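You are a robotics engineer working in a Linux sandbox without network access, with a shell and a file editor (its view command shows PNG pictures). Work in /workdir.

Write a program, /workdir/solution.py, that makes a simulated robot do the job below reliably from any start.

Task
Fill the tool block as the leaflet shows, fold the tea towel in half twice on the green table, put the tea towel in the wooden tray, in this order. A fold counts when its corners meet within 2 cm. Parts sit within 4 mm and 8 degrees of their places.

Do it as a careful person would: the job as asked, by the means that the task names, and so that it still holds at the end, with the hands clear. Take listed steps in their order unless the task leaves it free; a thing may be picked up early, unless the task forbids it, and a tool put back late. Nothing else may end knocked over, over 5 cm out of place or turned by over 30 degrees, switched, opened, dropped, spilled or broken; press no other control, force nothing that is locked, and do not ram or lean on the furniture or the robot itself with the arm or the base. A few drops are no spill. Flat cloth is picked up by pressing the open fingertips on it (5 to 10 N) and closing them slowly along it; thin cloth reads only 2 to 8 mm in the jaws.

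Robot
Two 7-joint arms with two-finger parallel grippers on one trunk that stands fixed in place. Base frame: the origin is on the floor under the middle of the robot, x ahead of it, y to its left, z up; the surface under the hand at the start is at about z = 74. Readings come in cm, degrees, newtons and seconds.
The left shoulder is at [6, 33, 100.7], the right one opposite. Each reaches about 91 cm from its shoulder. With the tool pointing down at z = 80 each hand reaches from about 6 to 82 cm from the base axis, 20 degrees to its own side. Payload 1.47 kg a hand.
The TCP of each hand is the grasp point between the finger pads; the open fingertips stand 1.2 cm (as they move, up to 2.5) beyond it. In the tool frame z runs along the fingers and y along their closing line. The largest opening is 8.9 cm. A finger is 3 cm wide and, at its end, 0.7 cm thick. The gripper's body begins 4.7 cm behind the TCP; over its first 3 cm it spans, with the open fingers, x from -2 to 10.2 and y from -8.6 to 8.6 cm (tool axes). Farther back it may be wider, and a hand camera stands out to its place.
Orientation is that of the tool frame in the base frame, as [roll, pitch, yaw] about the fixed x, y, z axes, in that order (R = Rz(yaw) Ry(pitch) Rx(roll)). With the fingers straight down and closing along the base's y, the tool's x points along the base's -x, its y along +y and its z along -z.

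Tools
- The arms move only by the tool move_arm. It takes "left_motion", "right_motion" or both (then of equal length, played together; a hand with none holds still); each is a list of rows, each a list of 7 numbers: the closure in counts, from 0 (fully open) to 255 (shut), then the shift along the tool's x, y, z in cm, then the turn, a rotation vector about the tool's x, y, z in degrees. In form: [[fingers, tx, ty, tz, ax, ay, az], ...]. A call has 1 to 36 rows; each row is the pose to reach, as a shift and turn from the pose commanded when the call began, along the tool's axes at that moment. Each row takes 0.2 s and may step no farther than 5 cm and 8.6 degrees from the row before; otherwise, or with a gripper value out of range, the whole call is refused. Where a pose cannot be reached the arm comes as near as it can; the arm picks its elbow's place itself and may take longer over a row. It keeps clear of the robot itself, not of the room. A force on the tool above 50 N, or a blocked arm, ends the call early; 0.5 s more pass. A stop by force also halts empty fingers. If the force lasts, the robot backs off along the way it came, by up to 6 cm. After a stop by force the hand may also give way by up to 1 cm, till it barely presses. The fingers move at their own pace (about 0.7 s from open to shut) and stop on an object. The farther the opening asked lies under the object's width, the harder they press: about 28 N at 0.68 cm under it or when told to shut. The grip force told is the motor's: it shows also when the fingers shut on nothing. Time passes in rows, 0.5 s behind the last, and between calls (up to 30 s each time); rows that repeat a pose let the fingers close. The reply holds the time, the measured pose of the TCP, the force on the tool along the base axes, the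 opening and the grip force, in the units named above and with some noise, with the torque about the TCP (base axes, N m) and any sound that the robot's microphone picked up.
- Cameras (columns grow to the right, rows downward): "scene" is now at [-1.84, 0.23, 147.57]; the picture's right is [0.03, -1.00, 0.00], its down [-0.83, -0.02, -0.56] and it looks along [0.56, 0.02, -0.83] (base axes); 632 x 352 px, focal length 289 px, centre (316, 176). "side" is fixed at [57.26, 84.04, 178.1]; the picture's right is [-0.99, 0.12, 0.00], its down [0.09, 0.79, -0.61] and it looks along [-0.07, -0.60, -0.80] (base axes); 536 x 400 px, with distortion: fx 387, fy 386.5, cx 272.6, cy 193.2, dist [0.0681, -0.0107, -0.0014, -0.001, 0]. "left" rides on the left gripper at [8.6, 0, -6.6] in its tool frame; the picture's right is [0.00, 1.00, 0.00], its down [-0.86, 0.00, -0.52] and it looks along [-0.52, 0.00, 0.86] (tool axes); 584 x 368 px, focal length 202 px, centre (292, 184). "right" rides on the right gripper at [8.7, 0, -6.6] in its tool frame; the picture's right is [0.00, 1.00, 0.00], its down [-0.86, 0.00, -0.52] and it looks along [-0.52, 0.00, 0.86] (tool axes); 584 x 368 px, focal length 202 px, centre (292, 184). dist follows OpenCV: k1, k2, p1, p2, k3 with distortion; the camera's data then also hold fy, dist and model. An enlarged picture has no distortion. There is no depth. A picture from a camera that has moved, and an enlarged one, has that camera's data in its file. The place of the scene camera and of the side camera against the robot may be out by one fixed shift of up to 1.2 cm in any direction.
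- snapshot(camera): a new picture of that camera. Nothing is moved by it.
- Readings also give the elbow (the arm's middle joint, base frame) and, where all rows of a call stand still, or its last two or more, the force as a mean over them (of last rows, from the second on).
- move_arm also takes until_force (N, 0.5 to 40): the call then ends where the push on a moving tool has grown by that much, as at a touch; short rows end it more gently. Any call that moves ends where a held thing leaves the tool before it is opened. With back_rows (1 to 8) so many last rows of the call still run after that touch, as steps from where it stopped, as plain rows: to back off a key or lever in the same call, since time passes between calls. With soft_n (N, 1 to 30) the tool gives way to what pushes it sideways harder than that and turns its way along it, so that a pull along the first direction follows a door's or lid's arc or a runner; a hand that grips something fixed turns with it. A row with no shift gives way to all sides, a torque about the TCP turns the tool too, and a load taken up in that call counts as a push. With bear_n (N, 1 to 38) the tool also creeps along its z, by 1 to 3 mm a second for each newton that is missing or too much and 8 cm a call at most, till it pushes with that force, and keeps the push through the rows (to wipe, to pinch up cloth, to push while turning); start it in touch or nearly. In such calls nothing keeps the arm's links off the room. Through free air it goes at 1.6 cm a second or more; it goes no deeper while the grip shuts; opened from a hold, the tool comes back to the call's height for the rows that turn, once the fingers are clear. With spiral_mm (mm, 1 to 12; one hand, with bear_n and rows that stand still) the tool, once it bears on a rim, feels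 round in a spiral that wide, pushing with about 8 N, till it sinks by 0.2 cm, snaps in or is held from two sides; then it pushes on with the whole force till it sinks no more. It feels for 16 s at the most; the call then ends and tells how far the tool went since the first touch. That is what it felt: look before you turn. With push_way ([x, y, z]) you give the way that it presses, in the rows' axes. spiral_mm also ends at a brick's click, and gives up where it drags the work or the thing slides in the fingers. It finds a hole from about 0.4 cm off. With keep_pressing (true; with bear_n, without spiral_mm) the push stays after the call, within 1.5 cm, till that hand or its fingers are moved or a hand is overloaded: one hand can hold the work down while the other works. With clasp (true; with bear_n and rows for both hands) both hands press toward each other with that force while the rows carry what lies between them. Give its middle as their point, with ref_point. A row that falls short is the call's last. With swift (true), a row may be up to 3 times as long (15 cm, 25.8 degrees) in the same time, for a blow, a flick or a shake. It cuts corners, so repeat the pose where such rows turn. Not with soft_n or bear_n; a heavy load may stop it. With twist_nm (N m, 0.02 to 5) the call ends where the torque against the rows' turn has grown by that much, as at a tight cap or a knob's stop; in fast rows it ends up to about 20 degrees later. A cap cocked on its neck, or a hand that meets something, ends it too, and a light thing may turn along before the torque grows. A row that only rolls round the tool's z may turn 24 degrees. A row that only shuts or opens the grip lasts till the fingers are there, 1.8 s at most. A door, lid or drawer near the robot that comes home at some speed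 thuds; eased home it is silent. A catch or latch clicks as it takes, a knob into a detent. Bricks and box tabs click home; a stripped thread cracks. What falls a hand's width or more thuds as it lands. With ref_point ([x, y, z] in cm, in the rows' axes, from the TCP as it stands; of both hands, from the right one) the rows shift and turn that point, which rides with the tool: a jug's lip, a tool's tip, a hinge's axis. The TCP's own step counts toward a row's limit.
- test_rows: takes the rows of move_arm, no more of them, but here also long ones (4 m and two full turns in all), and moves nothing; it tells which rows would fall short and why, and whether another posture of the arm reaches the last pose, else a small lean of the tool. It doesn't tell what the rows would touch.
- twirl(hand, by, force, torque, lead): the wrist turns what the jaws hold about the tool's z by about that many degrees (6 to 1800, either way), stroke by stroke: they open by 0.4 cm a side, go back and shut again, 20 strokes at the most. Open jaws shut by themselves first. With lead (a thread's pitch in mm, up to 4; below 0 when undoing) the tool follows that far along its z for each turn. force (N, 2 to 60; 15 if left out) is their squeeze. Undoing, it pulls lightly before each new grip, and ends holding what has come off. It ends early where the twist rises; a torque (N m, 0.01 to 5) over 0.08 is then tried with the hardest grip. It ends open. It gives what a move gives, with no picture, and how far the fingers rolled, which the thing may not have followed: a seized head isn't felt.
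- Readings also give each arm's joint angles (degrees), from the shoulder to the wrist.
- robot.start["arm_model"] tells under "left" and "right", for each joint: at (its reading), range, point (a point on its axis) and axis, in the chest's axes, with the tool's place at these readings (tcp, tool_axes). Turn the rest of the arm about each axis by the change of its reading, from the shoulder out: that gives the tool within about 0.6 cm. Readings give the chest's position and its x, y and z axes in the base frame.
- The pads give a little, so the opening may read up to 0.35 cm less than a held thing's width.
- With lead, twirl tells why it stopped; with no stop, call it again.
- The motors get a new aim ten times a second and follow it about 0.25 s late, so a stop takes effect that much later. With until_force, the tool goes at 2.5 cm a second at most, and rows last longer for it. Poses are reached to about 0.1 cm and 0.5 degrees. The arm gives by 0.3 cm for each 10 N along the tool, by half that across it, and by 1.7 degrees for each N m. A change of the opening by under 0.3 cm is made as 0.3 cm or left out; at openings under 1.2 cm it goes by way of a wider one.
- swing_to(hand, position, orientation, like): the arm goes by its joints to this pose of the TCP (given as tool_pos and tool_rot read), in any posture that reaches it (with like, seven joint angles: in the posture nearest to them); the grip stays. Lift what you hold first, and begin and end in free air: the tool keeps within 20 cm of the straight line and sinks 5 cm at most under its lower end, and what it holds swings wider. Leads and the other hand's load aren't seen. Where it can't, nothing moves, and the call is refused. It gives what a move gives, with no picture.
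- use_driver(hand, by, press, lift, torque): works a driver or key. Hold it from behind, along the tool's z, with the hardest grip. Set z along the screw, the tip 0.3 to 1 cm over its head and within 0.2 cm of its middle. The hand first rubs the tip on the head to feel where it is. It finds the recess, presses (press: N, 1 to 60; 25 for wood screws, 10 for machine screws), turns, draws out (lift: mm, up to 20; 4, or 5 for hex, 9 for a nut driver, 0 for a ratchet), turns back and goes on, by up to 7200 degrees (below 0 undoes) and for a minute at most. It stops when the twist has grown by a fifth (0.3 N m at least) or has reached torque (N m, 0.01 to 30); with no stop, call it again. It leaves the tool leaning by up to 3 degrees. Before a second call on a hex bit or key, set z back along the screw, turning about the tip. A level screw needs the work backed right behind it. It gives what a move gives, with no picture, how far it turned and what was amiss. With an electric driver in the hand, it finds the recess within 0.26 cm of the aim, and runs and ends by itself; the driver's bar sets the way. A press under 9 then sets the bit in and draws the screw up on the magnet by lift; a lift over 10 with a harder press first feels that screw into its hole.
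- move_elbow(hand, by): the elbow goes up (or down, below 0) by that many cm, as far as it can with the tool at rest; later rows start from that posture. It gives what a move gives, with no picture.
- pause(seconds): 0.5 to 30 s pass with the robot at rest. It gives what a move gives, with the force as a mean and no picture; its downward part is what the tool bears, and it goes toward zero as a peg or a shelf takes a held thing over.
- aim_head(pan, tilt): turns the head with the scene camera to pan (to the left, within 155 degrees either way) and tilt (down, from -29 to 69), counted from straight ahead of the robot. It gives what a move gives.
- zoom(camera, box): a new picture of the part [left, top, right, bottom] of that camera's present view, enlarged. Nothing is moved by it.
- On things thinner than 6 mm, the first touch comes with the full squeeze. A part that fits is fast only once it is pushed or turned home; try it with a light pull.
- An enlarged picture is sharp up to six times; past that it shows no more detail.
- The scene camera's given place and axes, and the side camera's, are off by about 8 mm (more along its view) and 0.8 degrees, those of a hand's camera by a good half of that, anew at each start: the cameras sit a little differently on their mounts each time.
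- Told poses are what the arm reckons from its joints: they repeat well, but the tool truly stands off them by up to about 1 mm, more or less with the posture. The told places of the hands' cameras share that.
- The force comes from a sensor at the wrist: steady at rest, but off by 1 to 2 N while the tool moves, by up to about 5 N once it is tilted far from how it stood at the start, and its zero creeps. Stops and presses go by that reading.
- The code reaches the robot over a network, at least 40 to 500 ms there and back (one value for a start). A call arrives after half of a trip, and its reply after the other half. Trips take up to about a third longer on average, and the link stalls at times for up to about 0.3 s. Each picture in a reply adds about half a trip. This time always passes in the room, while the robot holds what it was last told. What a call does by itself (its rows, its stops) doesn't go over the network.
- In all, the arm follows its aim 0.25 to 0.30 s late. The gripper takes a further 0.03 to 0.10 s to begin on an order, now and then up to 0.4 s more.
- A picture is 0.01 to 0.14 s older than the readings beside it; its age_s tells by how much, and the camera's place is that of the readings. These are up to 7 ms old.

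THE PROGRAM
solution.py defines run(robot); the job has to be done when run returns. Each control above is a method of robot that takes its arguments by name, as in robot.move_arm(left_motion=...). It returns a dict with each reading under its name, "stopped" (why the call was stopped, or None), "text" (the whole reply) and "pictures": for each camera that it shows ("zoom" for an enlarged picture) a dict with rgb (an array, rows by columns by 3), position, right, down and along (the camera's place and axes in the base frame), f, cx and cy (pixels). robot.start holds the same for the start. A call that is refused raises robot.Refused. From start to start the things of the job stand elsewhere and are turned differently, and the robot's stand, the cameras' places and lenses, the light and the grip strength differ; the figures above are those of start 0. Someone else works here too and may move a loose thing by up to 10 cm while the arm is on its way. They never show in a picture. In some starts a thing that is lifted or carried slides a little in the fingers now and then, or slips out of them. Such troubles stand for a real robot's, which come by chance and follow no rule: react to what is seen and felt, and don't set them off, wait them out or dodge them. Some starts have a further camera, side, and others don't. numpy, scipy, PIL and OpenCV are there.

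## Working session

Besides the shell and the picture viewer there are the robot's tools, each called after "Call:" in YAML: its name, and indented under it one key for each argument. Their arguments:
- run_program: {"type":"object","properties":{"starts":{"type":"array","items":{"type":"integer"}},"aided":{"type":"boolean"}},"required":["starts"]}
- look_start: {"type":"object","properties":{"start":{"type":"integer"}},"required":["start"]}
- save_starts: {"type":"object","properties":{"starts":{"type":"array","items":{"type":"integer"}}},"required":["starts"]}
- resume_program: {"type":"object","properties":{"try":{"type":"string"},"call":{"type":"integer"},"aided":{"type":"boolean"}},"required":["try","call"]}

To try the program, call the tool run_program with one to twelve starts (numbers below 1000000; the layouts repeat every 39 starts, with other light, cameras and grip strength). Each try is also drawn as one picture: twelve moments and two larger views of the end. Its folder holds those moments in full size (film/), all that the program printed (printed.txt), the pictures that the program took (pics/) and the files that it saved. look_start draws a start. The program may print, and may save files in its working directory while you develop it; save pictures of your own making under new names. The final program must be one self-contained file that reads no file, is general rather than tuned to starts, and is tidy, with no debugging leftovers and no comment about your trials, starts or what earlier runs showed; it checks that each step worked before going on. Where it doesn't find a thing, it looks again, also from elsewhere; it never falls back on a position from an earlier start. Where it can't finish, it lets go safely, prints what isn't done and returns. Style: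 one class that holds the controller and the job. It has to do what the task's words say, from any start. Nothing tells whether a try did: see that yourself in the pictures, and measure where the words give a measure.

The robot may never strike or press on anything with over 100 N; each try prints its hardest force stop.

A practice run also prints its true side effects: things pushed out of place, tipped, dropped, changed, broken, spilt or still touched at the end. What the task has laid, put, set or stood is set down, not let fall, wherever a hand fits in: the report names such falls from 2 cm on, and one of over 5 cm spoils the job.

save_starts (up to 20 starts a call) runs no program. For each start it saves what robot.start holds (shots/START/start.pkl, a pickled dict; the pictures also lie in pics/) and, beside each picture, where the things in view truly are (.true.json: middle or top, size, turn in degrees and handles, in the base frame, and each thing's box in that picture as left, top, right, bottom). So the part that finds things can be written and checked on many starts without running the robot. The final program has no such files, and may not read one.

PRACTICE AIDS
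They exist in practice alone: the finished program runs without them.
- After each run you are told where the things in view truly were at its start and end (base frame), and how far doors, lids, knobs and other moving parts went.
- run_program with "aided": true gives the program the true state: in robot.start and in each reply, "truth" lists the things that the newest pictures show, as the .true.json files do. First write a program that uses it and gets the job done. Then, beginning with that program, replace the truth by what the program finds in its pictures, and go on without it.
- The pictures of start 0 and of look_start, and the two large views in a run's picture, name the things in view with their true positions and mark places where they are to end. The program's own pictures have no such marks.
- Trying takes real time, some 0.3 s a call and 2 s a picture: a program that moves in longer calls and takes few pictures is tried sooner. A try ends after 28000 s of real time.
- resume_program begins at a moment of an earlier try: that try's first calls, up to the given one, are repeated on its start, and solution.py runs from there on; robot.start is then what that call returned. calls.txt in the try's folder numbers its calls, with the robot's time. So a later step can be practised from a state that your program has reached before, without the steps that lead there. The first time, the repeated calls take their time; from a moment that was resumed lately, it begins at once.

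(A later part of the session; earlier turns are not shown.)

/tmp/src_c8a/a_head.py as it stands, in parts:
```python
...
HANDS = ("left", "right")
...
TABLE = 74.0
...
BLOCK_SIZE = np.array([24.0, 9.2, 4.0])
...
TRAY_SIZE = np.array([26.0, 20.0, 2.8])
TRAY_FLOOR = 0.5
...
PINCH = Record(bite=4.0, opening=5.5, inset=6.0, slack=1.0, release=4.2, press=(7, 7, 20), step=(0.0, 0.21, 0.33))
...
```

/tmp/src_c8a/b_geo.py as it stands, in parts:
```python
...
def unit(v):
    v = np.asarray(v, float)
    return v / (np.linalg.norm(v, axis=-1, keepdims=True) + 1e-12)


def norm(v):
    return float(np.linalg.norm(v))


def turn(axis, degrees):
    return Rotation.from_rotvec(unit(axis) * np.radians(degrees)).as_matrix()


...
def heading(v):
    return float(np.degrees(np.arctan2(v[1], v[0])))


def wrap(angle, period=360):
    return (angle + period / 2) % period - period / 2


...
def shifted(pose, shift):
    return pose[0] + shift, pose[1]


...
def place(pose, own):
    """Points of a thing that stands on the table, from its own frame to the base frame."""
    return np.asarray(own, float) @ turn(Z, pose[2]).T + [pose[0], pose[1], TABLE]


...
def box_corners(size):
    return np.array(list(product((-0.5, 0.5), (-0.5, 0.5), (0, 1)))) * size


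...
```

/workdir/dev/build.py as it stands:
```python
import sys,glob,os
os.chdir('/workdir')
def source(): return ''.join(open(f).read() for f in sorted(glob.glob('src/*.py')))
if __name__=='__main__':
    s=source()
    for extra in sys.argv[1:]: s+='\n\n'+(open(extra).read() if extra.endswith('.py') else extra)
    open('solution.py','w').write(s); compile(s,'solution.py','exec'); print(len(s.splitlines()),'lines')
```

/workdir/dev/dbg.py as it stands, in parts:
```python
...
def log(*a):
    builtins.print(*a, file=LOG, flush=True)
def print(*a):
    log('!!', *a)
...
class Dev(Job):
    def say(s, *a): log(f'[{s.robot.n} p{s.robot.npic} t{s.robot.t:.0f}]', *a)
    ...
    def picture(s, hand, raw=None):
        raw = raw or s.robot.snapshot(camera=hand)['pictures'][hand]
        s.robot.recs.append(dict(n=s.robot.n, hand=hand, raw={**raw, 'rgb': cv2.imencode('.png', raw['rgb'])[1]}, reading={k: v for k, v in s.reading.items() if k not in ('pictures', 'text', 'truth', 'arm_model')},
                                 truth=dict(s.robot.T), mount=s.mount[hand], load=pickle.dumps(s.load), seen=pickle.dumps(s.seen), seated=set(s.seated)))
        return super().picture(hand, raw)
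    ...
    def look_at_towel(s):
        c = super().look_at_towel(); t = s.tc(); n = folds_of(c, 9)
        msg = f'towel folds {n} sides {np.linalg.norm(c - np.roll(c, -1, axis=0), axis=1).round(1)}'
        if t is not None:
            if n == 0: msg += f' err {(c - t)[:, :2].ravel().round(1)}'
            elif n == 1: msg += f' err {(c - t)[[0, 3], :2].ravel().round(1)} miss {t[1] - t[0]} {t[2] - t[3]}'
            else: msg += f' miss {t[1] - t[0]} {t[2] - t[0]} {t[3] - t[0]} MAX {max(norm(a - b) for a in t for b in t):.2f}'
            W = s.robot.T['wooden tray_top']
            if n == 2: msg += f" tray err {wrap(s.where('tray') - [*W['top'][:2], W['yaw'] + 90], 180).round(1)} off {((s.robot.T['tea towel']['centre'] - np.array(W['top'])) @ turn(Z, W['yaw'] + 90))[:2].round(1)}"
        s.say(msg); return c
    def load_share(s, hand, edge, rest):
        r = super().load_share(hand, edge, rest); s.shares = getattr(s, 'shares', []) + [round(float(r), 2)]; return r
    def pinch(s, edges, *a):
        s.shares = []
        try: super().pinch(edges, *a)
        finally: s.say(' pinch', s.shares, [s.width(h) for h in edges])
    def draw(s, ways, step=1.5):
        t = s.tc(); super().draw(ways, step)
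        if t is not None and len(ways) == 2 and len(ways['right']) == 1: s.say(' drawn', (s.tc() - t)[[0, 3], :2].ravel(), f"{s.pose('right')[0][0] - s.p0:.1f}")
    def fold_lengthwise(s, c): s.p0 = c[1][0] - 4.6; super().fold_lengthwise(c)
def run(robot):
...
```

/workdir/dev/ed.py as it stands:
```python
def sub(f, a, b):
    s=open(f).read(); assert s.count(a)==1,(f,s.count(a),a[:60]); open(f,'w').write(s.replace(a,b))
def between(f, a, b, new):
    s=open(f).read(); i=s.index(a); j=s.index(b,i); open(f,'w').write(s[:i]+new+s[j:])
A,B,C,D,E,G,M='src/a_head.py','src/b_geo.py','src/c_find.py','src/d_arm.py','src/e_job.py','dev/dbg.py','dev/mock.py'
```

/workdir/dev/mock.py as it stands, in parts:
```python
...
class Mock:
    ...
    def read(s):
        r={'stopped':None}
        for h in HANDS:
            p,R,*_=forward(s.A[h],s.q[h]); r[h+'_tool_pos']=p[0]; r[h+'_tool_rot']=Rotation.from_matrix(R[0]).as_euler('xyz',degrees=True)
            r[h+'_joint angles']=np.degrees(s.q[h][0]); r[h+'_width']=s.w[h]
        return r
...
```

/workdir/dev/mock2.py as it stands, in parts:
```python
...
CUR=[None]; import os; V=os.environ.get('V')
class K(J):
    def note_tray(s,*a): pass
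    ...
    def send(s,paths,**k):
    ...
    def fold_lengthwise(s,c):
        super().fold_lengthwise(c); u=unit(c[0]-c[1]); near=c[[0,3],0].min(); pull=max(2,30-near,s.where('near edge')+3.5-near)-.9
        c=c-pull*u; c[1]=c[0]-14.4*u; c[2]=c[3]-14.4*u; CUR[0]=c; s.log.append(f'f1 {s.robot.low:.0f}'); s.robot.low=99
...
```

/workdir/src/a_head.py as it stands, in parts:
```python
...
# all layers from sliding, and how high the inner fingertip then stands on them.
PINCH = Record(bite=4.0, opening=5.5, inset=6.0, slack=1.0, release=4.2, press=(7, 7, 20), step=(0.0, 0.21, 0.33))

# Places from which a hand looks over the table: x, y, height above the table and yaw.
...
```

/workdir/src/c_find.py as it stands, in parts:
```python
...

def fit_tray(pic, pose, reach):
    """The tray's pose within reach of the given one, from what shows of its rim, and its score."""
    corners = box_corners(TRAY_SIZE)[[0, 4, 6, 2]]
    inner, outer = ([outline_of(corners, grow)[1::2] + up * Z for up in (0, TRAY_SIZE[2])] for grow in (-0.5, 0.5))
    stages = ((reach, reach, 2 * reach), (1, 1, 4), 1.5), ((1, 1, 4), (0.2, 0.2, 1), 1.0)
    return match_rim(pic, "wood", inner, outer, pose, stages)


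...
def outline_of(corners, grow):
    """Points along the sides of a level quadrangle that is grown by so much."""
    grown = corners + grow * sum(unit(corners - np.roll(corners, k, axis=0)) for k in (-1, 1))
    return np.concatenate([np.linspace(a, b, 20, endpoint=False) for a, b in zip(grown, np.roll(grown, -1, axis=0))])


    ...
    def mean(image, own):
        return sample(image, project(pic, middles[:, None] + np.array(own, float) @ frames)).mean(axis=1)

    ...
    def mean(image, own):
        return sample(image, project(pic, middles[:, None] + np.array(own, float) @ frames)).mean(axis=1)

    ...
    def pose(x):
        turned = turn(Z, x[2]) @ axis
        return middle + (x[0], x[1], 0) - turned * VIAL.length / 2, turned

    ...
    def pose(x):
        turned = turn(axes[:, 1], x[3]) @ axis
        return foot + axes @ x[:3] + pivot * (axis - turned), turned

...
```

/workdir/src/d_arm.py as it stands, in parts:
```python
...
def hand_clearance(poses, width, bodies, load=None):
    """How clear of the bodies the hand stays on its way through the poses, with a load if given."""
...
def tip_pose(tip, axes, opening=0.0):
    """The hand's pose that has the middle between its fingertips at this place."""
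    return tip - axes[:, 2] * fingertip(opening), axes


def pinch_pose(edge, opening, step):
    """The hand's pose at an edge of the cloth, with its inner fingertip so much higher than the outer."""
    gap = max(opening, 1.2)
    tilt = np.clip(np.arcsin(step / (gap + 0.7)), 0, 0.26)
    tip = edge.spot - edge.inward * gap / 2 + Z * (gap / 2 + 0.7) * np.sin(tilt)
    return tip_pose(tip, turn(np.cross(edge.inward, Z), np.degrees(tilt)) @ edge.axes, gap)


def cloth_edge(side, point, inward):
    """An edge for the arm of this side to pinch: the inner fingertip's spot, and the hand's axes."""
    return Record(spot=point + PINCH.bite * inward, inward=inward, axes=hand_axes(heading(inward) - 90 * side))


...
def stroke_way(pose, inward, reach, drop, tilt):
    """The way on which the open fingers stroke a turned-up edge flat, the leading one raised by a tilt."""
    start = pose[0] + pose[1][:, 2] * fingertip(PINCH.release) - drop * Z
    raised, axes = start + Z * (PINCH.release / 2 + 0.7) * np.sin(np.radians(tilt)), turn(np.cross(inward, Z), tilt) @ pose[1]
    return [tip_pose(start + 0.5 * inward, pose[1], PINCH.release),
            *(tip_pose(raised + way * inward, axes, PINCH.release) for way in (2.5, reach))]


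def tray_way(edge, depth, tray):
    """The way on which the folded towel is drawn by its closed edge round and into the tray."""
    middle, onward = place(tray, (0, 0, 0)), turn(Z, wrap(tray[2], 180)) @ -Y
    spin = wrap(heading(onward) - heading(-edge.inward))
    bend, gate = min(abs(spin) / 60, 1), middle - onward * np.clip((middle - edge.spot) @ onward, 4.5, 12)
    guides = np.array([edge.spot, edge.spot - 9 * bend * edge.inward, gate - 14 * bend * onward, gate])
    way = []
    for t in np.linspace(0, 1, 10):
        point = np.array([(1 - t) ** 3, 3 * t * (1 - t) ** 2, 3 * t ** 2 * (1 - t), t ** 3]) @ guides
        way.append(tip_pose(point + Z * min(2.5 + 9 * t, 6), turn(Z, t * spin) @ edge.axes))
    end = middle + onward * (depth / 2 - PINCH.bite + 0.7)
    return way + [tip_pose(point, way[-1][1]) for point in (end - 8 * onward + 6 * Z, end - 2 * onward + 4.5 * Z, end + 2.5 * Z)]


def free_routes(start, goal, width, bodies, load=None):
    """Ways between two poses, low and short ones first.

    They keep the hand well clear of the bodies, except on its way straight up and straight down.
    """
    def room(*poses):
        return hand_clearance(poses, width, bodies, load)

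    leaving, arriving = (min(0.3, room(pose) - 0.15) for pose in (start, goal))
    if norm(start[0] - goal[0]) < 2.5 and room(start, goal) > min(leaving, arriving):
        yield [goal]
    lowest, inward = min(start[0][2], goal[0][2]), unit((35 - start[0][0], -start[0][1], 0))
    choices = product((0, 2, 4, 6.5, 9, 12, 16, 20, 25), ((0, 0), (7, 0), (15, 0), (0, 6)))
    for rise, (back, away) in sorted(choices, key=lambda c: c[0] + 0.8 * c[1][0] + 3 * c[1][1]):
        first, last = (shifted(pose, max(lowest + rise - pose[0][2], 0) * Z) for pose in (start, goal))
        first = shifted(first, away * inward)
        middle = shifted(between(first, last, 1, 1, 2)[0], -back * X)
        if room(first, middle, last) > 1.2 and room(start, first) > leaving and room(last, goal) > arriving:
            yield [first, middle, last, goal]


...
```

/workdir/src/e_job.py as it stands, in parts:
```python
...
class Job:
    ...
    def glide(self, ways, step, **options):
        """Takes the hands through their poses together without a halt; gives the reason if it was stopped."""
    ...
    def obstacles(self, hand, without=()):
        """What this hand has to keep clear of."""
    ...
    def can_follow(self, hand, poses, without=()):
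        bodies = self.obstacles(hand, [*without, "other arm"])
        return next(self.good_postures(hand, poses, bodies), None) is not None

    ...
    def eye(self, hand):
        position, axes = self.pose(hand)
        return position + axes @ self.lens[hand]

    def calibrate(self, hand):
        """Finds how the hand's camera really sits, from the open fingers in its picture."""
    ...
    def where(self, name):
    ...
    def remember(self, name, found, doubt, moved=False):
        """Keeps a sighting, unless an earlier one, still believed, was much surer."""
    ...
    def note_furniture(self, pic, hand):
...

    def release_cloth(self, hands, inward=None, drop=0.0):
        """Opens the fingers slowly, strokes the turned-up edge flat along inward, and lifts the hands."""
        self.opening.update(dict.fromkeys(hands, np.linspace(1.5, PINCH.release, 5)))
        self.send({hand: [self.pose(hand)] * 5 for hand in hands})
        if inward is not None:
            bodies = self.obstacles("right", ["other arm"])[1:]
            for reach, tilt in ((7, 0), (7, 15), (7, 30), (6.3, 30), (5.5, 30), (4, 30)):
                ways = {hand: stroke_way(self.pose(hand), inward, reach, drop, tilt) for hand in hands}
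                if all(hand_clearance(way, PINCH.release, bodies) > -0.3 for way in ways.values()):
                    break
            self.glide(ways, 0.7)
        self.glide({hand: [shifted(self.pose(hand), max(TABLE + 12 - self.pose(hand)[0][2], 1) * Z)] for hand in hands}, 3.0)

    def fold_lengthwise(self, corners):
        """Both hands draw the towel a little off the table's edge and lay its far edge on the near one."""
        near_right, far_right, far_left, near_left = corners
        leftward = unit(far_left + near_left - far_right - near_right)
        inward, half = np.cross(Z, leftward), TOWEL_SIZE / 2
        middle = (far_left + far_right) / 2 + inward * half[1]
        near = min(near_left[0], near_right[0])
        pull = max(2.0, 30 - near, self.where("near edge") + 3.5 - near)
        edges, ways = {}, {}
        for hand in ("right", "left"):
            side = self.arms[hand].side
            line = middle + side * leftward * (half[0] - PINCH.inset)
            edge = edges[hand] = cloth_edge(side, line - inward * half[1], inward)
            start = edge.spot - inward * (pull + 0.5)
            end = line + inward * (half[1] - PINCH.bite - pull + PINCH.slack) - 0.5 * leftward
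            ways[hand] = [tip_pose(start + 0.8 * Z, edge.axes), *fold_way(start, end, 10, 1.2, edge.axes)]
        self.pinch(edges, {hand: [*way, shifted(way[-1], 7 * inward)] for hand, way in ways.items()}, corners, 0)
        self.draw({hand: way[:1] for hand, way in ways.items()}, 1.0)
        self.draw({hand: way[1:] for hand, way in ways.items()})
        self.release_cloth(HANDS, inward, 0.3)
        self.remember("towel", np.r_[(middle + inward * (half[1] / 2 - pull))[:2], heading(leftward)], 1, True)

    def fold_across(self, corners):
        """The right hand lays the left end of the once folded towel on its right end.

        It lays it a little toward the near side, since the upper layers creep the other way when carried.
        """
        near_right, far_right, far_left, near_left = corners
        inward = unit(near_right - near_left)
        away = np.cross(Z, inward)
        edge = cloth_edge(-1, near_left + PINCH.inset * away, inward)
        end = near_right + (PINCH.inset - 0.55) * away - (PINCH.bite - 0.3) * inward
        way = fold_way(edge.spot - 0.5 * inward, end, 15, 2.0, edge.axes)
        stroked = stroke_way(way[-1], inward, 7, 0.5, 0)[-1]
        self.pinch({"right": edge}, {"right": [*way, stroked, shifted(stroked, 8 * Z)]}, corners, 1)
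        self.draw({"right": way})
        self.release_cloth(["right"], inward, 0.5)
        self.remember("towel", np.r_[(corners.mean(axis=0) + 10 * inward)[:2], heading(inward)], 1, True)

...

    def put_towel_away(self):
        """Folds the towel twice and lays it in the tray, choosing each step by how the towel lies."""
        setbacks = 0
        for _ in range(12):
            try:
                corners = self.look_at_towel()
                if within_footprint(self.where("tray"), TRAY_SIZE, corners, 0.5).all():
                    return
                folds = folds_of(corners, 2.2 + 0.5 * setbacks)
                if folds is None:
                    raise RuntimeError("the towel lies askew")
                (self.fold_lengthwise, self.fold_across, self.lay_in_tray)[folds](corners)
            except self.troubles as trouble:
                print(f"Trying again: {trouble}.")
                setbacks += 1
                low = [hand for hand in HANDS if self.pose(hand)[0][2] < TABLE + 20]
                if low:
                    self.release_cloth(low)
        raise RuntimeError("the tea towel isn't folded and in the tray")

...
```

View /workdir/view/a.png

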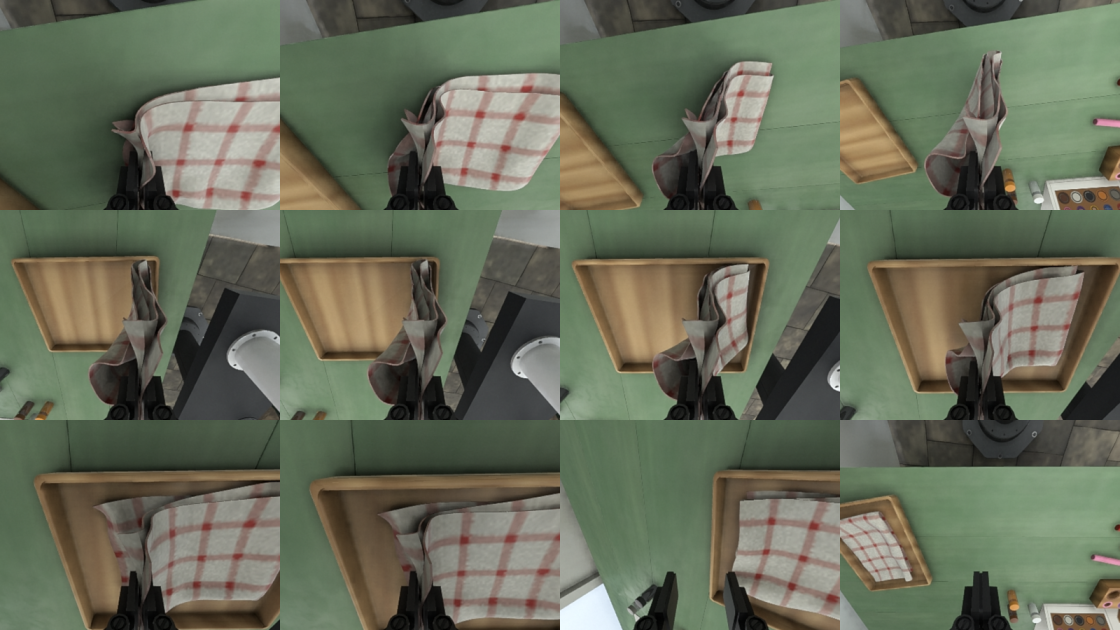

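```bash
cd /workdir && export OMP_NUM_THREADS=1 OPENBLAS_NUM_THREADS=1 && cat dev/mock2.py | head -60; cat > /tmp/v2.py <<'E'
exec(open('dev/rec.py').read())
import json,glob
for i in range(39):
    T={}
    for f in glob.glob(f'shots/{i}/pics/*.true.json'):
        t=json.load(open(f)); t=t if isinstance(t,list) else t.get('things',t)
        for q in t: T[q['name']+('_top' if 'top' in q else '')]=q
    c=np.array(T['tea towel']['own_corners']); W=T['wooden tray_top']; tray=np.array([*W['top'][:2],W['yaw']+90]); B=T['tool block']
    ne=T['green table_top']['top'][0]-39; near=min(c[0,0],c[3,0]); pull=max(2,30-near,ne+3.5-near)
    left=unit((c[2]+c[3]-c[0]-c[1])*(1,1,0)); away=np.cross(left,Z)
    o=outline_of(place(tray,box_corners(TRAY_SIZE)[[0,4,6,2]]),0); a,b=(o-c[0])@away,-(o-c[0])@left
    m=abs(a-pull-6)<2.6
    ob=outline_of(place([*B['centre'][:2],B['yaw']],box_corners(BLOCK_SIZE)[[0,4,6,2]]),0); ab,bb=(ob-c[3])@away,(ob-c[3])@left
    print(i,f"pull {pull:.1f} any {b.min():.1f} atpinch {b[m].min() if m.any() else 99:.1f} yaw {wrap(tray[2],180):.0f} tray {tray[:2]} | block left {bb.min():.1f} beyond {ab.min()-28:.1f} wall {tray[1]-(T['green table_top']['top'][1]-59):.0f}")
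E
python /tmp/v2.py
```

```text
# kinematic check of the towel phase
import sys; sys.path.insert(0,'dev')
import mock; from mock import *
mock.towel_lies_at=lambda *a: True
mock.find_towel=lambda *a: (None,0)
mock.towel_corners=lambda *a: CUR[0]
CUR=[None]; import os; V=os.environ.get('V')
class K(J):
    def note_tray(s,*a): pass
    def wrench(s,h): return np.zeros((2,3))
    def load_share(s,*a): return -.35
    def width(s,h): return max(s.reading[h+'_width'],.3)
    def send(s,paths,**k):
        r=super().send(paths)
        B=s.obstacles('right',['other arm','tray'])[1:]
        for h,p in paths.items():
            if norm(s.pose(h)[0]-p[-1][0])>.3: s.log.append(f'SHORT{h[0]}')
            s.near=min(s.near,min(norm((q[0]-s.arms[h].points[0])[:2]) for q in p))
            s.clear=min(s.clear,clearance(link_points(s.arms[h],s.joints(h)),B,20)-7); s.hclear=min(s.hclear,hand_clearance(p[::3]+p[-1:],s.width(h),B))
            if V:
                L=link_points(s.arms[h],s.joints(h)); c=[clearance(L,[b],20)-7 for b in B]; hc=[hand_clearance(p,s.width(h),[b]) for b in B]
                if min(c)<1 or min(hc)<1: builtins.print('   ',s.log[-1:],h,s.pose(h)[0],round(heading(s.pose(h)[1]@Y)-90),'link',np.argmin(c),round(min(c),1),B[np.argmin(c)].centre,'hand',round(min(hc),1),B[np.argmin(hc)].centre)
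        return r
    near=clear=hclear=99
    def fold_lengthwise(s,c):
        super().fold_lengthwise(c); u=unit(c[0]-c[1]); near=c[[0,3],0].min(); pull=max(2,30-near,s.where('near edge')+3.5-near)-.9
        c=c-pull*u; c[1]=c[0]-14.4*u; c[2]=c[3]-14.4*u; CUR[0]=c; s.log.append(f'f1 {s.robot.low:.0f}'); s.robot.low=99
    def fold_across(s,c):
        super().fold_across(c); u=unit(c[0]-c[3]); c=c.copy(); c[2]=c[1]-20*u; c[3]=c[0]-20*u; CUR[0]=c; s.log.append(f'f2 {s.robot.low:.0f}'); s.robot.low=99
    def lay_in_tray(s,c):
        super().lay_in_tray(c); t=s.where('tray').copy(); t[2]=wrap(t[2],180); CUR[0]=place(t,[(-10,-7,0),(10,-7,0),(10,7,0),(-10,7,0)]); s.log.append(f'tr {s.robot.low:.0f}')
mock.J=K
for i in map(int,sys.argv[1:]):
    j=setup(i); j.seated=set(KIND); [j.seen.pop(c,None) for c in KIND]
    CUR[0]=np.array(T[i]['tea towel']['own_corners'])*(1,1,0)+TABLE*Z
    msgs=[]; mock.print=lambda m: msgs.append(m[14:60])
    try: j.put_towel_away(); ok='ok'
    except RuntimeError as e: ok='FAIL'
    print(i,ok,*j.log[:8],'sw',j.robot.swings,f'near {j.near:.0f} clear {j.clear:.1f} {j.hclear:.1f}',set(msgs) or '',flush=True)
0 pull 2.9 any 1.8 atpinch 99.0 yaw -20 tray [ 58.4 -40.9] | block left 6.3 beyond -1.3 wall 18
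1 pull 3.7 any 2.9 atpinch 7.9 yaw 9 tray [ 46.1 -38.9] | block left 9.0 beyond -5.7 wall 20
2 pull 2.0 any 2.5 atpinch 3.0 yaw 1 tray [ 59.2 -47.8] | block left 4.3 beyond -6.0 wall 21
3 pull 2.0 any -0.1 atpinch 99.0 yaw -11 tray [ 57.  -43.2] | block left 17.8 beyond -6.0 wall 21
4 pull 7.3 any 4.4 atpinch 7.7 yaw 17 tray [ 39.9 -47.5] | block left 14.9 beyond -1.2 wall 16
5 pull 3.1 any 5.2 atpinch 5.2 yaw -20 tray [ 47.3 -47.6] | block left 5.4 beyond -0.9 wall 16
6 pull 8.2 any -0.3 atpinch 10.1 yaw 22 tray [ 53.8 -49.8] | block left 13.8 beyond -3.2 wall 19
7 pull 3.9 any 1.4 atpinch 1.4 yaw -27 tray [ 44.5 -36.8] | block left 17.8 beyond -4.9 wall 17
8 pull 5.2 any 2.7 atpinch 6.3 yaw 15 tray [ 41.  -40.2] | block left 4.6 beyond -5.0 wall 19
9 pull 2.5 any -1.2 atpinch 8.4 yaw 21 tray [ 53.5 -39.6] | block left 8.6 beyond -6.2 wall 19
10 pull 3.6 any -1.0 atpinch 99.0 yaw 15 tray [ 57.1 -48. ] | block left 8.2 beyond -6.0 wall 21
11 pull 2.0 any 2.7 atpinch 8.5 yaw 21 tray [ 45.1 -39.1] | block left 8.5 beyond -3.4 wall 20
12 pull 2.0 any 6.8 atpinch 12.5 yaw 13 tray [ 51.4 -53.9] | block left 4.3 beyond -1.4 wall 15
13 pull 2.0 any 9.3 atpinch 9.6 yaw -12 tray [ 46.  -41.9] | block left 1.8 beyond -4.5 wall 17
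14 pull 2.0 any 5.8 atpinch 99.0 yaw -11 tray [ 57.  -52.2] | block left 9.9 beyond -3.5 wall 17
15 pull 2.8 any 2.9 atpinch 4.5 yaw 2 tray [ 45.6 -39.8] | block left 5.5 beyond -4.3 wall 19
16 pull 2.0 any 4.3 atpinch 7.3 yaw -15 tray [ 60.9 -46.4] | block left 5.9 beyond -2.2 wall 18
17 pull 4.2 any 9.9 atpinch 9.9 yaw -6 tray [ 48.5 -48. ] | block left 9.9 beyond -4.2 wall 16
18 pull 8.1 any -1.9 atpinch 14.5 yaw -28 tray [ 52.7 -34.5] | block left 8.5 beyond -1.8 wall 20
19 pull 7.0 any 2.4 atpinch 7.7 yaw 17 tray [ 45.  -46.7] | block left 15.6 beyond -3.3 wall 17
20 pull 2.0 any 3.1 atpinch 13.6 yaw -17 tray [ 52.9 -44.5] | block left -0.4 beyond -1.4 wall 20
21 pull 2.0 any 3.7 atpinch 99.0 yaw -4 tray [ 56.5 -43.7] | block left 4.3 beyond -6.3 wall 20
22 pull 3.0 any 2.6 atpinch 99.0 yaw -19 tray [ 62.6 -52.3] | block left 3.9 beyond -2.8 wall 17
23 pull 6.3 any 7.0 atpinch 11.0 yaw 11 tray [ 47.6 -49.1] | block left 9.0 beyond -1.7 wall 15
24 pull 2.0 any 5.5 atpinch 99.0 yaw -19 tray [ 55.4 -55.7] | block left 7.0 beyond -3.8 wall 18
25 pull 2.0 any 5.3 atpinch 10.1 yaw 14 tray [ 53.9 -35.7] | block left 10.1 beyond -8.7 wall 18
26 pull 5.1 any 4.5 atpinch 5.2 yaw -15 tray [ 41.6 -56.6] | block left 7.9 beyond -3.1 wall 17
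27 pull 2.3 any 1.0 atpinch 11.8 yaw -29 tray [ 51.2 -36.1] | block left 6.9 beyond -4.7 wall 18
28 pull 4.5 any 3.2 atpinch 12.1 yaw 20 tray [ 47.3 -43.9] | block left 10.3 beyond -9.5 wall 15
29 pull 2.0 any 2.4 atpinch 9.8 yaw -22 tray [ 51.2 -45.7] | block left 7.2 beyond -4.9 wall 18
30 pull 3.8 any 4.9 atpinch 4.9 yaw -2 tray [ 46.6 -33.8] | block left 15.2 beyond -4.9 wall 20
31 pull 7.0 any 2.3 atpinch 2.3 yaw 0 tray [ 49.6 -47.1] | block left 9.1 beyond 1.5 wall 22
32 pull 2.0 any 1.8 atpinch 6.2 yaw 14 tray [ 50.5 -49. ] | block left 6.7 beyond -3.2 wall 20
33 pull 5.1 any 8.3 atpinch 15.3 yaw 14 tray [ 52.1 -38.8] | block left 4.5 beyond -4.8 wall 15
34 pull 2.0 any 4.7 atpinch 6.5 yaw 3 tray [ 56.7 -44.9] | block left 8.6 beyond -6.7 wall 19
35 pull 2.0 any 2.7 atpinch 10.3 yaw 22 tray [ 54.7 -51.2] | block left 9.2 beyond -4.8 wall 18
36 pull 2.0 any 8.4 atpinch 8.4 yaw -16 tray [ 49.5 -38.3] | block left 5.8 beyond -5.1 wall 16
37 pull 7.7 any 2.2 atpinch 2.2 yaw -24 tray [ 44.2 -42. ] | block left 6.9 beyond -3.9 wall 17
38 pull 3.9 any 8.0 atpinch 10.9 yaw -20 tray [ 48.7 -48.8] | block left 5.4 beyond -2.0 wall 15
```

```bash
cd /workdir && export OMP_NUM_THREADS=1 OPENBLAS_NUM_THREADS=1 && cat > /tmp/p1.py <<'E'
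exec(open('dev/ed.py').read())
sub(A,'''PINCH = Record(bite=4.0, opening=5.5, inset=6.0, slack=1.0, release=4.2, press=(7, 7, 20), step=(0.0, 0.21, 0.33))
''','''PINCH = Record(bite=4.0, opening=5.5, inset=6.0, slack=1.0, release=4.2, press=(7, 7, 12), step=(0.0, 0.21, 0.25))

# Strokes that lay the turned-up edge flat again, best first: their reach and the hand's tilt.
STROKES = ((7, 0), (7, 15), (7, 30), (6.3, 30), (5.5, 30), (4, 30))
''')
between(D,'def tray_way(','def free_routes(','''def tray_way(edge, length, tray, onward):
    """The way on which the folded towel is lifted by one end and laid in the tray, from its other end onward."""
    free, axes = length - PINCH.bite, turn(Z, wrap(heading(onward) - heading(-edge.inward))) @ edge.axes
    tail = place(tray, TRAY_FLOOR * Z) - onward * (length / 2 + 0.5)
    up = [tip_pose(edge.spot + free * (back * edge.inward + high * Z), edge.axes)
          for back, high in ((0.1, 0.3), (0.4, 0.7), (0.7, 1.3))]
    down = [tip_pose(tail + free * (on * onward + high * Z), turn(np.cross(Z, onward), tilt) @ axes) for on, high, tilt in
            ((0, 1.3, 15), (0, 1.1, 15), (0.35, 0.85, 15), (0.7, 0.55, 10), (0.92, 0.28, 5), (1, 0.12, 0))]
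    return up + down


''')
between(E,'    def release_cloth(','    def fold_lengthwise(','''    def release_cloth(self, hands, inward=None, drop=0.0, strokes=STROKES):
        """Opens the fingers slowly, strokes the turned-up edge flat along inward, and lifts the hands."""
        self.opening.update(dict.fromkeys(hands, np.linspace(1.5, PINCH.release, 5)))
        self.send({hand: [self.pose(hand)] * 5 for hand in hands})
        if inward is not None:
            bodies = self.obstacles("right", ["other arm"])[1:]
            for reach, tilt in strokes:
                ways = {hand: stroke_way(self.pose(hand), inward, reach, drop, tilt) for hand in hands}
                if all(hand_clearance(way, PINCH.release, bodies) > -0.3 for way in ways.values()):
                    break
            self.glide(ways, 0.7)
        self.glide({hand: [shifted(self.pose(hand), max(TABLE + 12 - self.pose(hand)[0][2], 1) * Z)] for hand in hands}, 3.0)

    def pull_for(self, corners):
        """How far the open towel is drawn away from the robot and the table's edge before it is folded."""
        near = corners[:, 0].min()
        return max(2.0, 30 - near, self.where("near edge") + 3.5 - near)

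    def lack_of_room(self, corners, folds):
        """By how much the tray is too near to the towel's right edge, where the fingers will need room."""
        near_right, far_right, _, near_left = corners
        leftward, pull = unit(near_left - near_right), 0 if folds else self.pull_for(corners)
        rim = outline_of(tray_corners(self.where("tray")), 0) - near_right
        along, gap = rim @ np.cross(leftward, Z), rim @ -leftward
        needed = np.where(abs(along - pull - PINCH.inset) < 2.6, 3.3, 0.3)
        return np.max(needed - gap, where=(along > 0) & (along < norm(far_right - near_right) + pull), initial=0)

    def draw_aside(self, corners, folds):
        """The right hand draws the towel away from the tray by the middle of its left edge."""
        near_right, _, far_left, near_left = corners
        inward = unit(near_right - near_left)
        edge = cloth_edge(-1, (near_left + far_left) / 2, inward)
        end = tip_pose(edge.spot - inward * (self.lack_of_room(corners, folds) + 2) + 1.2 * Z, edge.axes)
        self.pinch({"right": edge}, {"right": [end, shifted(end, -7 * inward)]}, corners, folds)
        self.draw({"right": [end]}, 1.0)
        self.release_cloth(["right"], -inward, 0.3)

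''')
sub(E,'''        near = min(near_left[0], near_right[0])
        pull = max(2.0, 30 - near, self.where("near edge") + 3.5 - near)
        edges, ways = {}, {}
''','''        edges, ways, pull = {}, {}, self.pull_for(corners)
''')
sub(E,'''        """The right hand lays the left end of the once folded towel on its right end.

        It lays it a little toward the near side, since the upper layers creep the other way when carried.
        """
''','''        """The right hand lays the left end of the once folded towel on its right end."""
''')
sub(E,"(PINCH.inset - 0.55) * away","PINCH.inset * away")
between(E,'    def lay_in_tray(','    def put_towel_away(','''    def tray_plans(self, corners):
        """The edges by which the folded towel can be taken, each with the direction in which it is then laid."""
        near_right, far_right, far_left, near_left = corners
        inward, tray = unit(near_left + far_left - near_right - far_right), self.where("tray")
        point, outward = near_right + PINCH.inset * np.cross(inward, Z), turn(Z, wrap(tray[2], 180)) @ X
        length, bodies = 2 * (corners.mean(axis=0) - point) @ inward, self.obstacles("right", ["tray", "other arm"])[1:]
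        for side, onward in ((1, -outward), (-1, outward), (1, outward), (-1, -outward)):
            edge = cloth_edge(side, point, inward)
            way = tray_way(edge, length, tray, onward)
            way += [stroke_way(way[-1], onward, 5.5, 0.5, 30)[-1]]
            if (min(norm((pose[0] - self.arms["right"].points[0])[:2]) for pose in way) > 23
                    and hand_clearance(way, PINCH.release, bodies) > 1
                    and self.can_follow("right", [pinch_pose(edge, PINCH.opening, 0), *way], ["tray"])):
                yield Record(edge=edge, length=length, onward=onward, way=way)

    def lay_in_tray(self, corners):
        """The right hand lifts the folded towel by its open end, which keeps the corners together, and lays it in."""
        plan = next(self.tray_plans(corners), None)
        if plan is None:
            raise RuntimeError("the right hand has no way from the towel to the tray")
        self.pinch({"right": plan.edge}, {"right": plan.way}, corners, 2)
        self.draw({"right": plan.way[:4]})
        self.note_tray(self.picture("right"))
        onward = turn(Z, wrap(self.where("tray")[2] - heading(plan.onward), 180)) @ plan.onward
        self.draw({"right": tray_way(plan.edge, plan.length, self.where("tray"), onward)[3:]})
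        self.release_cloth(["right"], onward, 0.5, [(5.5, 30)])
        self.remember("towel", self.where("tray"), 1, True)

''')
sub(E,'''                (self.fold_lengthwise, self.fold_across, self.lay_in_tray)[folds](corners)
''','''                if self.lack_of_room(corners, folds) > 0.5 * setbacks:
                    self.draw_aside(corners, folds)
                else:
                    (self.fold_lengthwise, self.fold_across, self.lay_in_tray)[folds](corners)
''')
sub(C,'''def fit_tray(pic, pose, reach):
    """The tray's pose within reach of the given one, from what shows of its rim, and its score."""
    corners = box_corners(TRAY_SIZE)[[0, 4, 6, 2]]
''','''def tray_corners(pose):
    return place(pose, box_corners(TRAY_SIZE)[[0, 4, 6, 2]])


def fit_tray(pic, pose, reach):
    """The tray's pose within reach of the given one, from what shows of its rim, and its score."""
    corners = tray_corners((0, 0, 0)) - TABLE * Z
''')
sub('dev/mock2.py',"    def fold_across(s,c):","""    def draw_aside(s,c,f):
        d=s.lack_of_room(c,f); super().draw_aside(c,f); CUR[0]=c+(d+1)*unit(c[3]-c[0]); s.log.append(f'aside{f} {d:.1f}')
    def tray_plans(s,c):
        for p in super().tray_plans(c): s.log.append(f'yaw{heading(p.edge.axes@Y)-90:.0f}>{p.onward[0]:.0f}'); yield p
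    def fold_across(s,c):""")
E
python /tmp/p1.py; (timeout 560 python dev/mock2.py $(seq 0 19) > /tmp/m1.txt 2>&1 &) ; timeout 560 python dev/mock2.py $(seq 20 38) > /tmp/m2.txt 2>&1; sleep 5; cat /tmp/m1.txt /tmp/m2.txt | cut -c1-200
```

```text
0 ok f1 78 f2 71 yaw1>-1 tr 65 sw 2 near 25 clear 7.5 3.0 
1 ok f1 75 f2 75 yaw-6>-1 tr 67 sw 1 near 26 clear 6.0 3.0 
2 ok aside0 0.3 f1 62 f2 75 yaw-0>-1 tr 74 sw 2 near 28 clear 3.9 2.6 
3 ok aside0 0.4 f1 75 f2 61 yaw-2>-1 tr 67 sw 1 near 24 clear 9.4 3.0 
4 ok f1 68 f2 54 yaw1>-1 tr 62 sw 1 near 22 clear 0.1 3.0 
5 ok f1 55 f2 73 yaw-2>-1 tr 68 sw 1 near 24 clear 2.9 3.0 
6 ok f1 67 f2 66 yaw-2>-1 tr 75 sw 1 near 21 clear 3.5 3.0 
7 ok aside0 1.9 f1 51 f2 75 yaw-1>-1 tr 73 sw 1 near 24 clear 3.6 3.0 
8 ok f1 72 f2 78 yaw-1>-1 tr 67 sw 1 near 25 clear 5.5 3.0 
9 ok f1 74 f2 72 yaw-2>-1 tr 64 sw 1 near 25 clear 7.8 3.0 
10 ok f1 55 f2 61 yaw-3>-1 tr 75 sw 2 near 22 clear 4.0 3.0 
11 ok f1 67 f2 61 yaw-1>-1 tr 73 sw 1 near 25 clear 4.2 3.0 
12 ok f1 74 f2 57 yaw-1>-1 tr 76 sw 2 near 23 clear 3.6 3.0 
13 ok f1 79 f2 75 yaw-1>-1 tr 72 sw 1 near 26 clear 5.1 3.0 
14 ok f1 57 f2 62 yaw-1>-1 tr 73 sw 0 near 23 clear 0.2 3.0 
15 ok f1 76 f2 78 yaw-3>-1 tr 63 sw 1 near 25 clear 6.8 3.0 
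16 ok f1 61 f2 68 yaw-1>-1 tr 68 sw 2 near 29 clear 3.8 3.0 
17 ok f1 51 f2 75 yaw-4>-1 tr 68 sw 1 near 25 clear 7.5 3.0 
18 ok aside0 2.0 f1 58 f2 74 yaw-4>-1 tr 78 sw 0 near 25 clear 5.7 3.0 
19 ok f1 73 f2 70 yaw-1>-1 tr 63 sw 1 near 22 clear 6.0 3.0 
20 ok f1 49 f2 71 yaw1>-1 tr 66 sw 1 near 24 clear 3.1 1.1 
21 ok f1 70 f2 62 yaw-1>-1 tr 67 sw 2 near 24 clear 6.7 3.0 
22 ok f1 67 f2 70 yaw-2>-1 tr 64 sw 2 near 26 clear 3.9 3.0 
23 ok f1 72 f2 67 yaw0>-1 tr 66 sw 1 near 22 clear 5.8 3.0 
24 ok f1 72 f2 56 yaw-1>-1 tr 71 sw 2 near 21 clear 2.6 3.0 
25 ok f1 74 f2 60 yaw-1>-1 tr 80 sw 2 near 27 clear -2.1 -0.7 
26 ok f1 63 f2 68 yaw-1>-1 tr 61 sw 2 near 20 clear 8.2 3.0 
27 ok f1 77 f2 75 yaw-3>-1 tr 72 sw 1 near 25 clear 4.6 3.0 
28 ok f1 71 f2 71 yaw-5>-1 tr 64 sw 0 near 25 clear 1.7 1.6 
29 ok f1 72 f2 63 yaw-1>-1 tr 67 sw 1 near 24 clear 7.8 3.0 
30 ok f1 77 f2 75 yaw-2>-1 tr 70 sw 1 near 25 clear 3.3 3.0 
31 ok aside0 1.0 f1 71 f2 65 yaw2>-1 tr 73 sw 1 near 22 clear 4.1 3.0 
32 ok f1 70 f2 65 yaw-1>-1 tr 74 sw 2 near 28 clear 3.5 3.0 
33 ok f1 73 f2 74 yaw-2>-1 tr 77 sw 1 near 24 clear 5.7 3.0 
34 ok f1 74 f2 56 yaw-1>-1 tr 71 sw 3 near 28 clear 4.1 3.0 
35 ok f1 63 f2 54 yaw-1>-1 tr 76 sw 0 near 28 clear 2.2 3.0 
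36 ok f1 72 f2 71 yaw-2>-1 tr 67 sw 1 near 25 clear 3.7 3.0 
37 ok aside0 1.1 f1 74 f2 66 yaw-3>-1 tr 73 sw 1 near 25 clear 1.4 3.0 
38 ok f1 61 f2 75 yaw-3>-1 tr 68 sw 1 near 25 clear 3.7 3.0 
```

```bash
cd /workdir && export OMP_NUM_THREADS=1 OPENBLAS_NUM_THREADS=1 && V=1 python dev/mock2.py 25 4 14 | cut -c1-220; cat > dev/exp_t2.py <<'E'
def MAIN(s):
    for h in HANDS: s.calibrate(h)
    for h in HANDS: s.note_furniture(s.picture(h, s.robot.start['pictures'][h]), h)
    t = s.robot.T; tb = t['green table_top']['top']; B = t['tool block']; W = t['wooden tray_top']
    s.remember('near edge', tb[0] - 39, .1); s.remember('right edge', tb[1] - 59, .1); s.remember('block', np.array([*B['centre'][:2], B['yaw'], 0]), 1)
    if 'tray' not in s.seen: s.remember('tray', np.array([*W['top'][:2], W['yaw'] + 90]), 100)
    if 'towel' not in s.seen: s.remember('towel', np.array([*t['tea towel']['centre'][:2], 90]), 100)
    s.put_towel_away()
E
python - <<'E'
exec(open('dev/ed.py').read())
sub(G,"    def fold_lengthwise(s, c):","""    def draw_aside(s, c, f): s.say(' aside', f, round(s.lack_of_room(c, f), 1)); super().draw_aside(c, f)
    def release_cloth(s, *a):
        if len(a) == 4: cv2.imwrite('z_a.png', s.robot.snapshot(camera='right')['pictures']['right']['rgb'][..., ::-1])
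        super().release_cloth(*a)
        if len(a) == 4: cv2.imwrite('z_b.png', s.robot.snapshot(camera='right')['pictures']['right']['rgb'][..., ::-1])
    def fold_lengthwise(s, c):""")
sub(G,"""            else: msg += f' miss {t[1] - t[0]} {t[2] - t[0]} {t[3] - t[0]} MAX {max(norm(a - b) for a in t for b in t):.2f}'
            W = s.robot.T['wooden tray_top']
""","""            W = s.robot.T['wooden tray_top']
            if n == 2:
                F = turn(Z, wrap(W['yaw'] + 90, 180) - 90) if norm(t[0] - W['top']) < 15 and t[0][2] > 74.45 else np.eye(3)
                msg += f' miss {(t[1] - t[0]) @ F} {(t[2] - t[0]) @ F} {(t[3] - t[0]) @ F} MAX {max(norm(a - b) for a in t for b in t):.2f}'
""")
E
python dev/build.py dev/dbg.py dev/exp_t2.py
```

```text
    [] right [ 31.2 -48.1 108.7] 0 link 1 -2.1 [ 60. -74. 120.] hand -0.7 [ 60. -74. 120.]
25 ok f1 74 f2 60 yaw-1>-1 tr 80 sw 2 near 27 clear -2.1 -0.7 
    ['f1 68'] right [ 35.5 -33.1  86. ] 1 link 1 0.1 [ 60. -84. 120.] hand 3.0 [120.5   0.  120. ]
    ['f2 54'] right [ 35.5 -33.1  86. ] 1 link 1 0.1 [ 60. -84. 120.] hand 3.0 [120.5   0.  120. ]
4 ok f1 68 f2 54 yaw1>-1 tr 62 sw 1 near 22 clear 0.1 3.0 
    ['f1 57'] right [ 36.9 -37.2  77.9] -1 link 1 0.2 [ 60. -89. 120.] hand 3.0 [125.5   0.  120. ]
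14 ok f1 57 f2 62 yaw-1>-1 tr 73 sw 0 near 23 clear 0.2 3.0 
2173 lines
```

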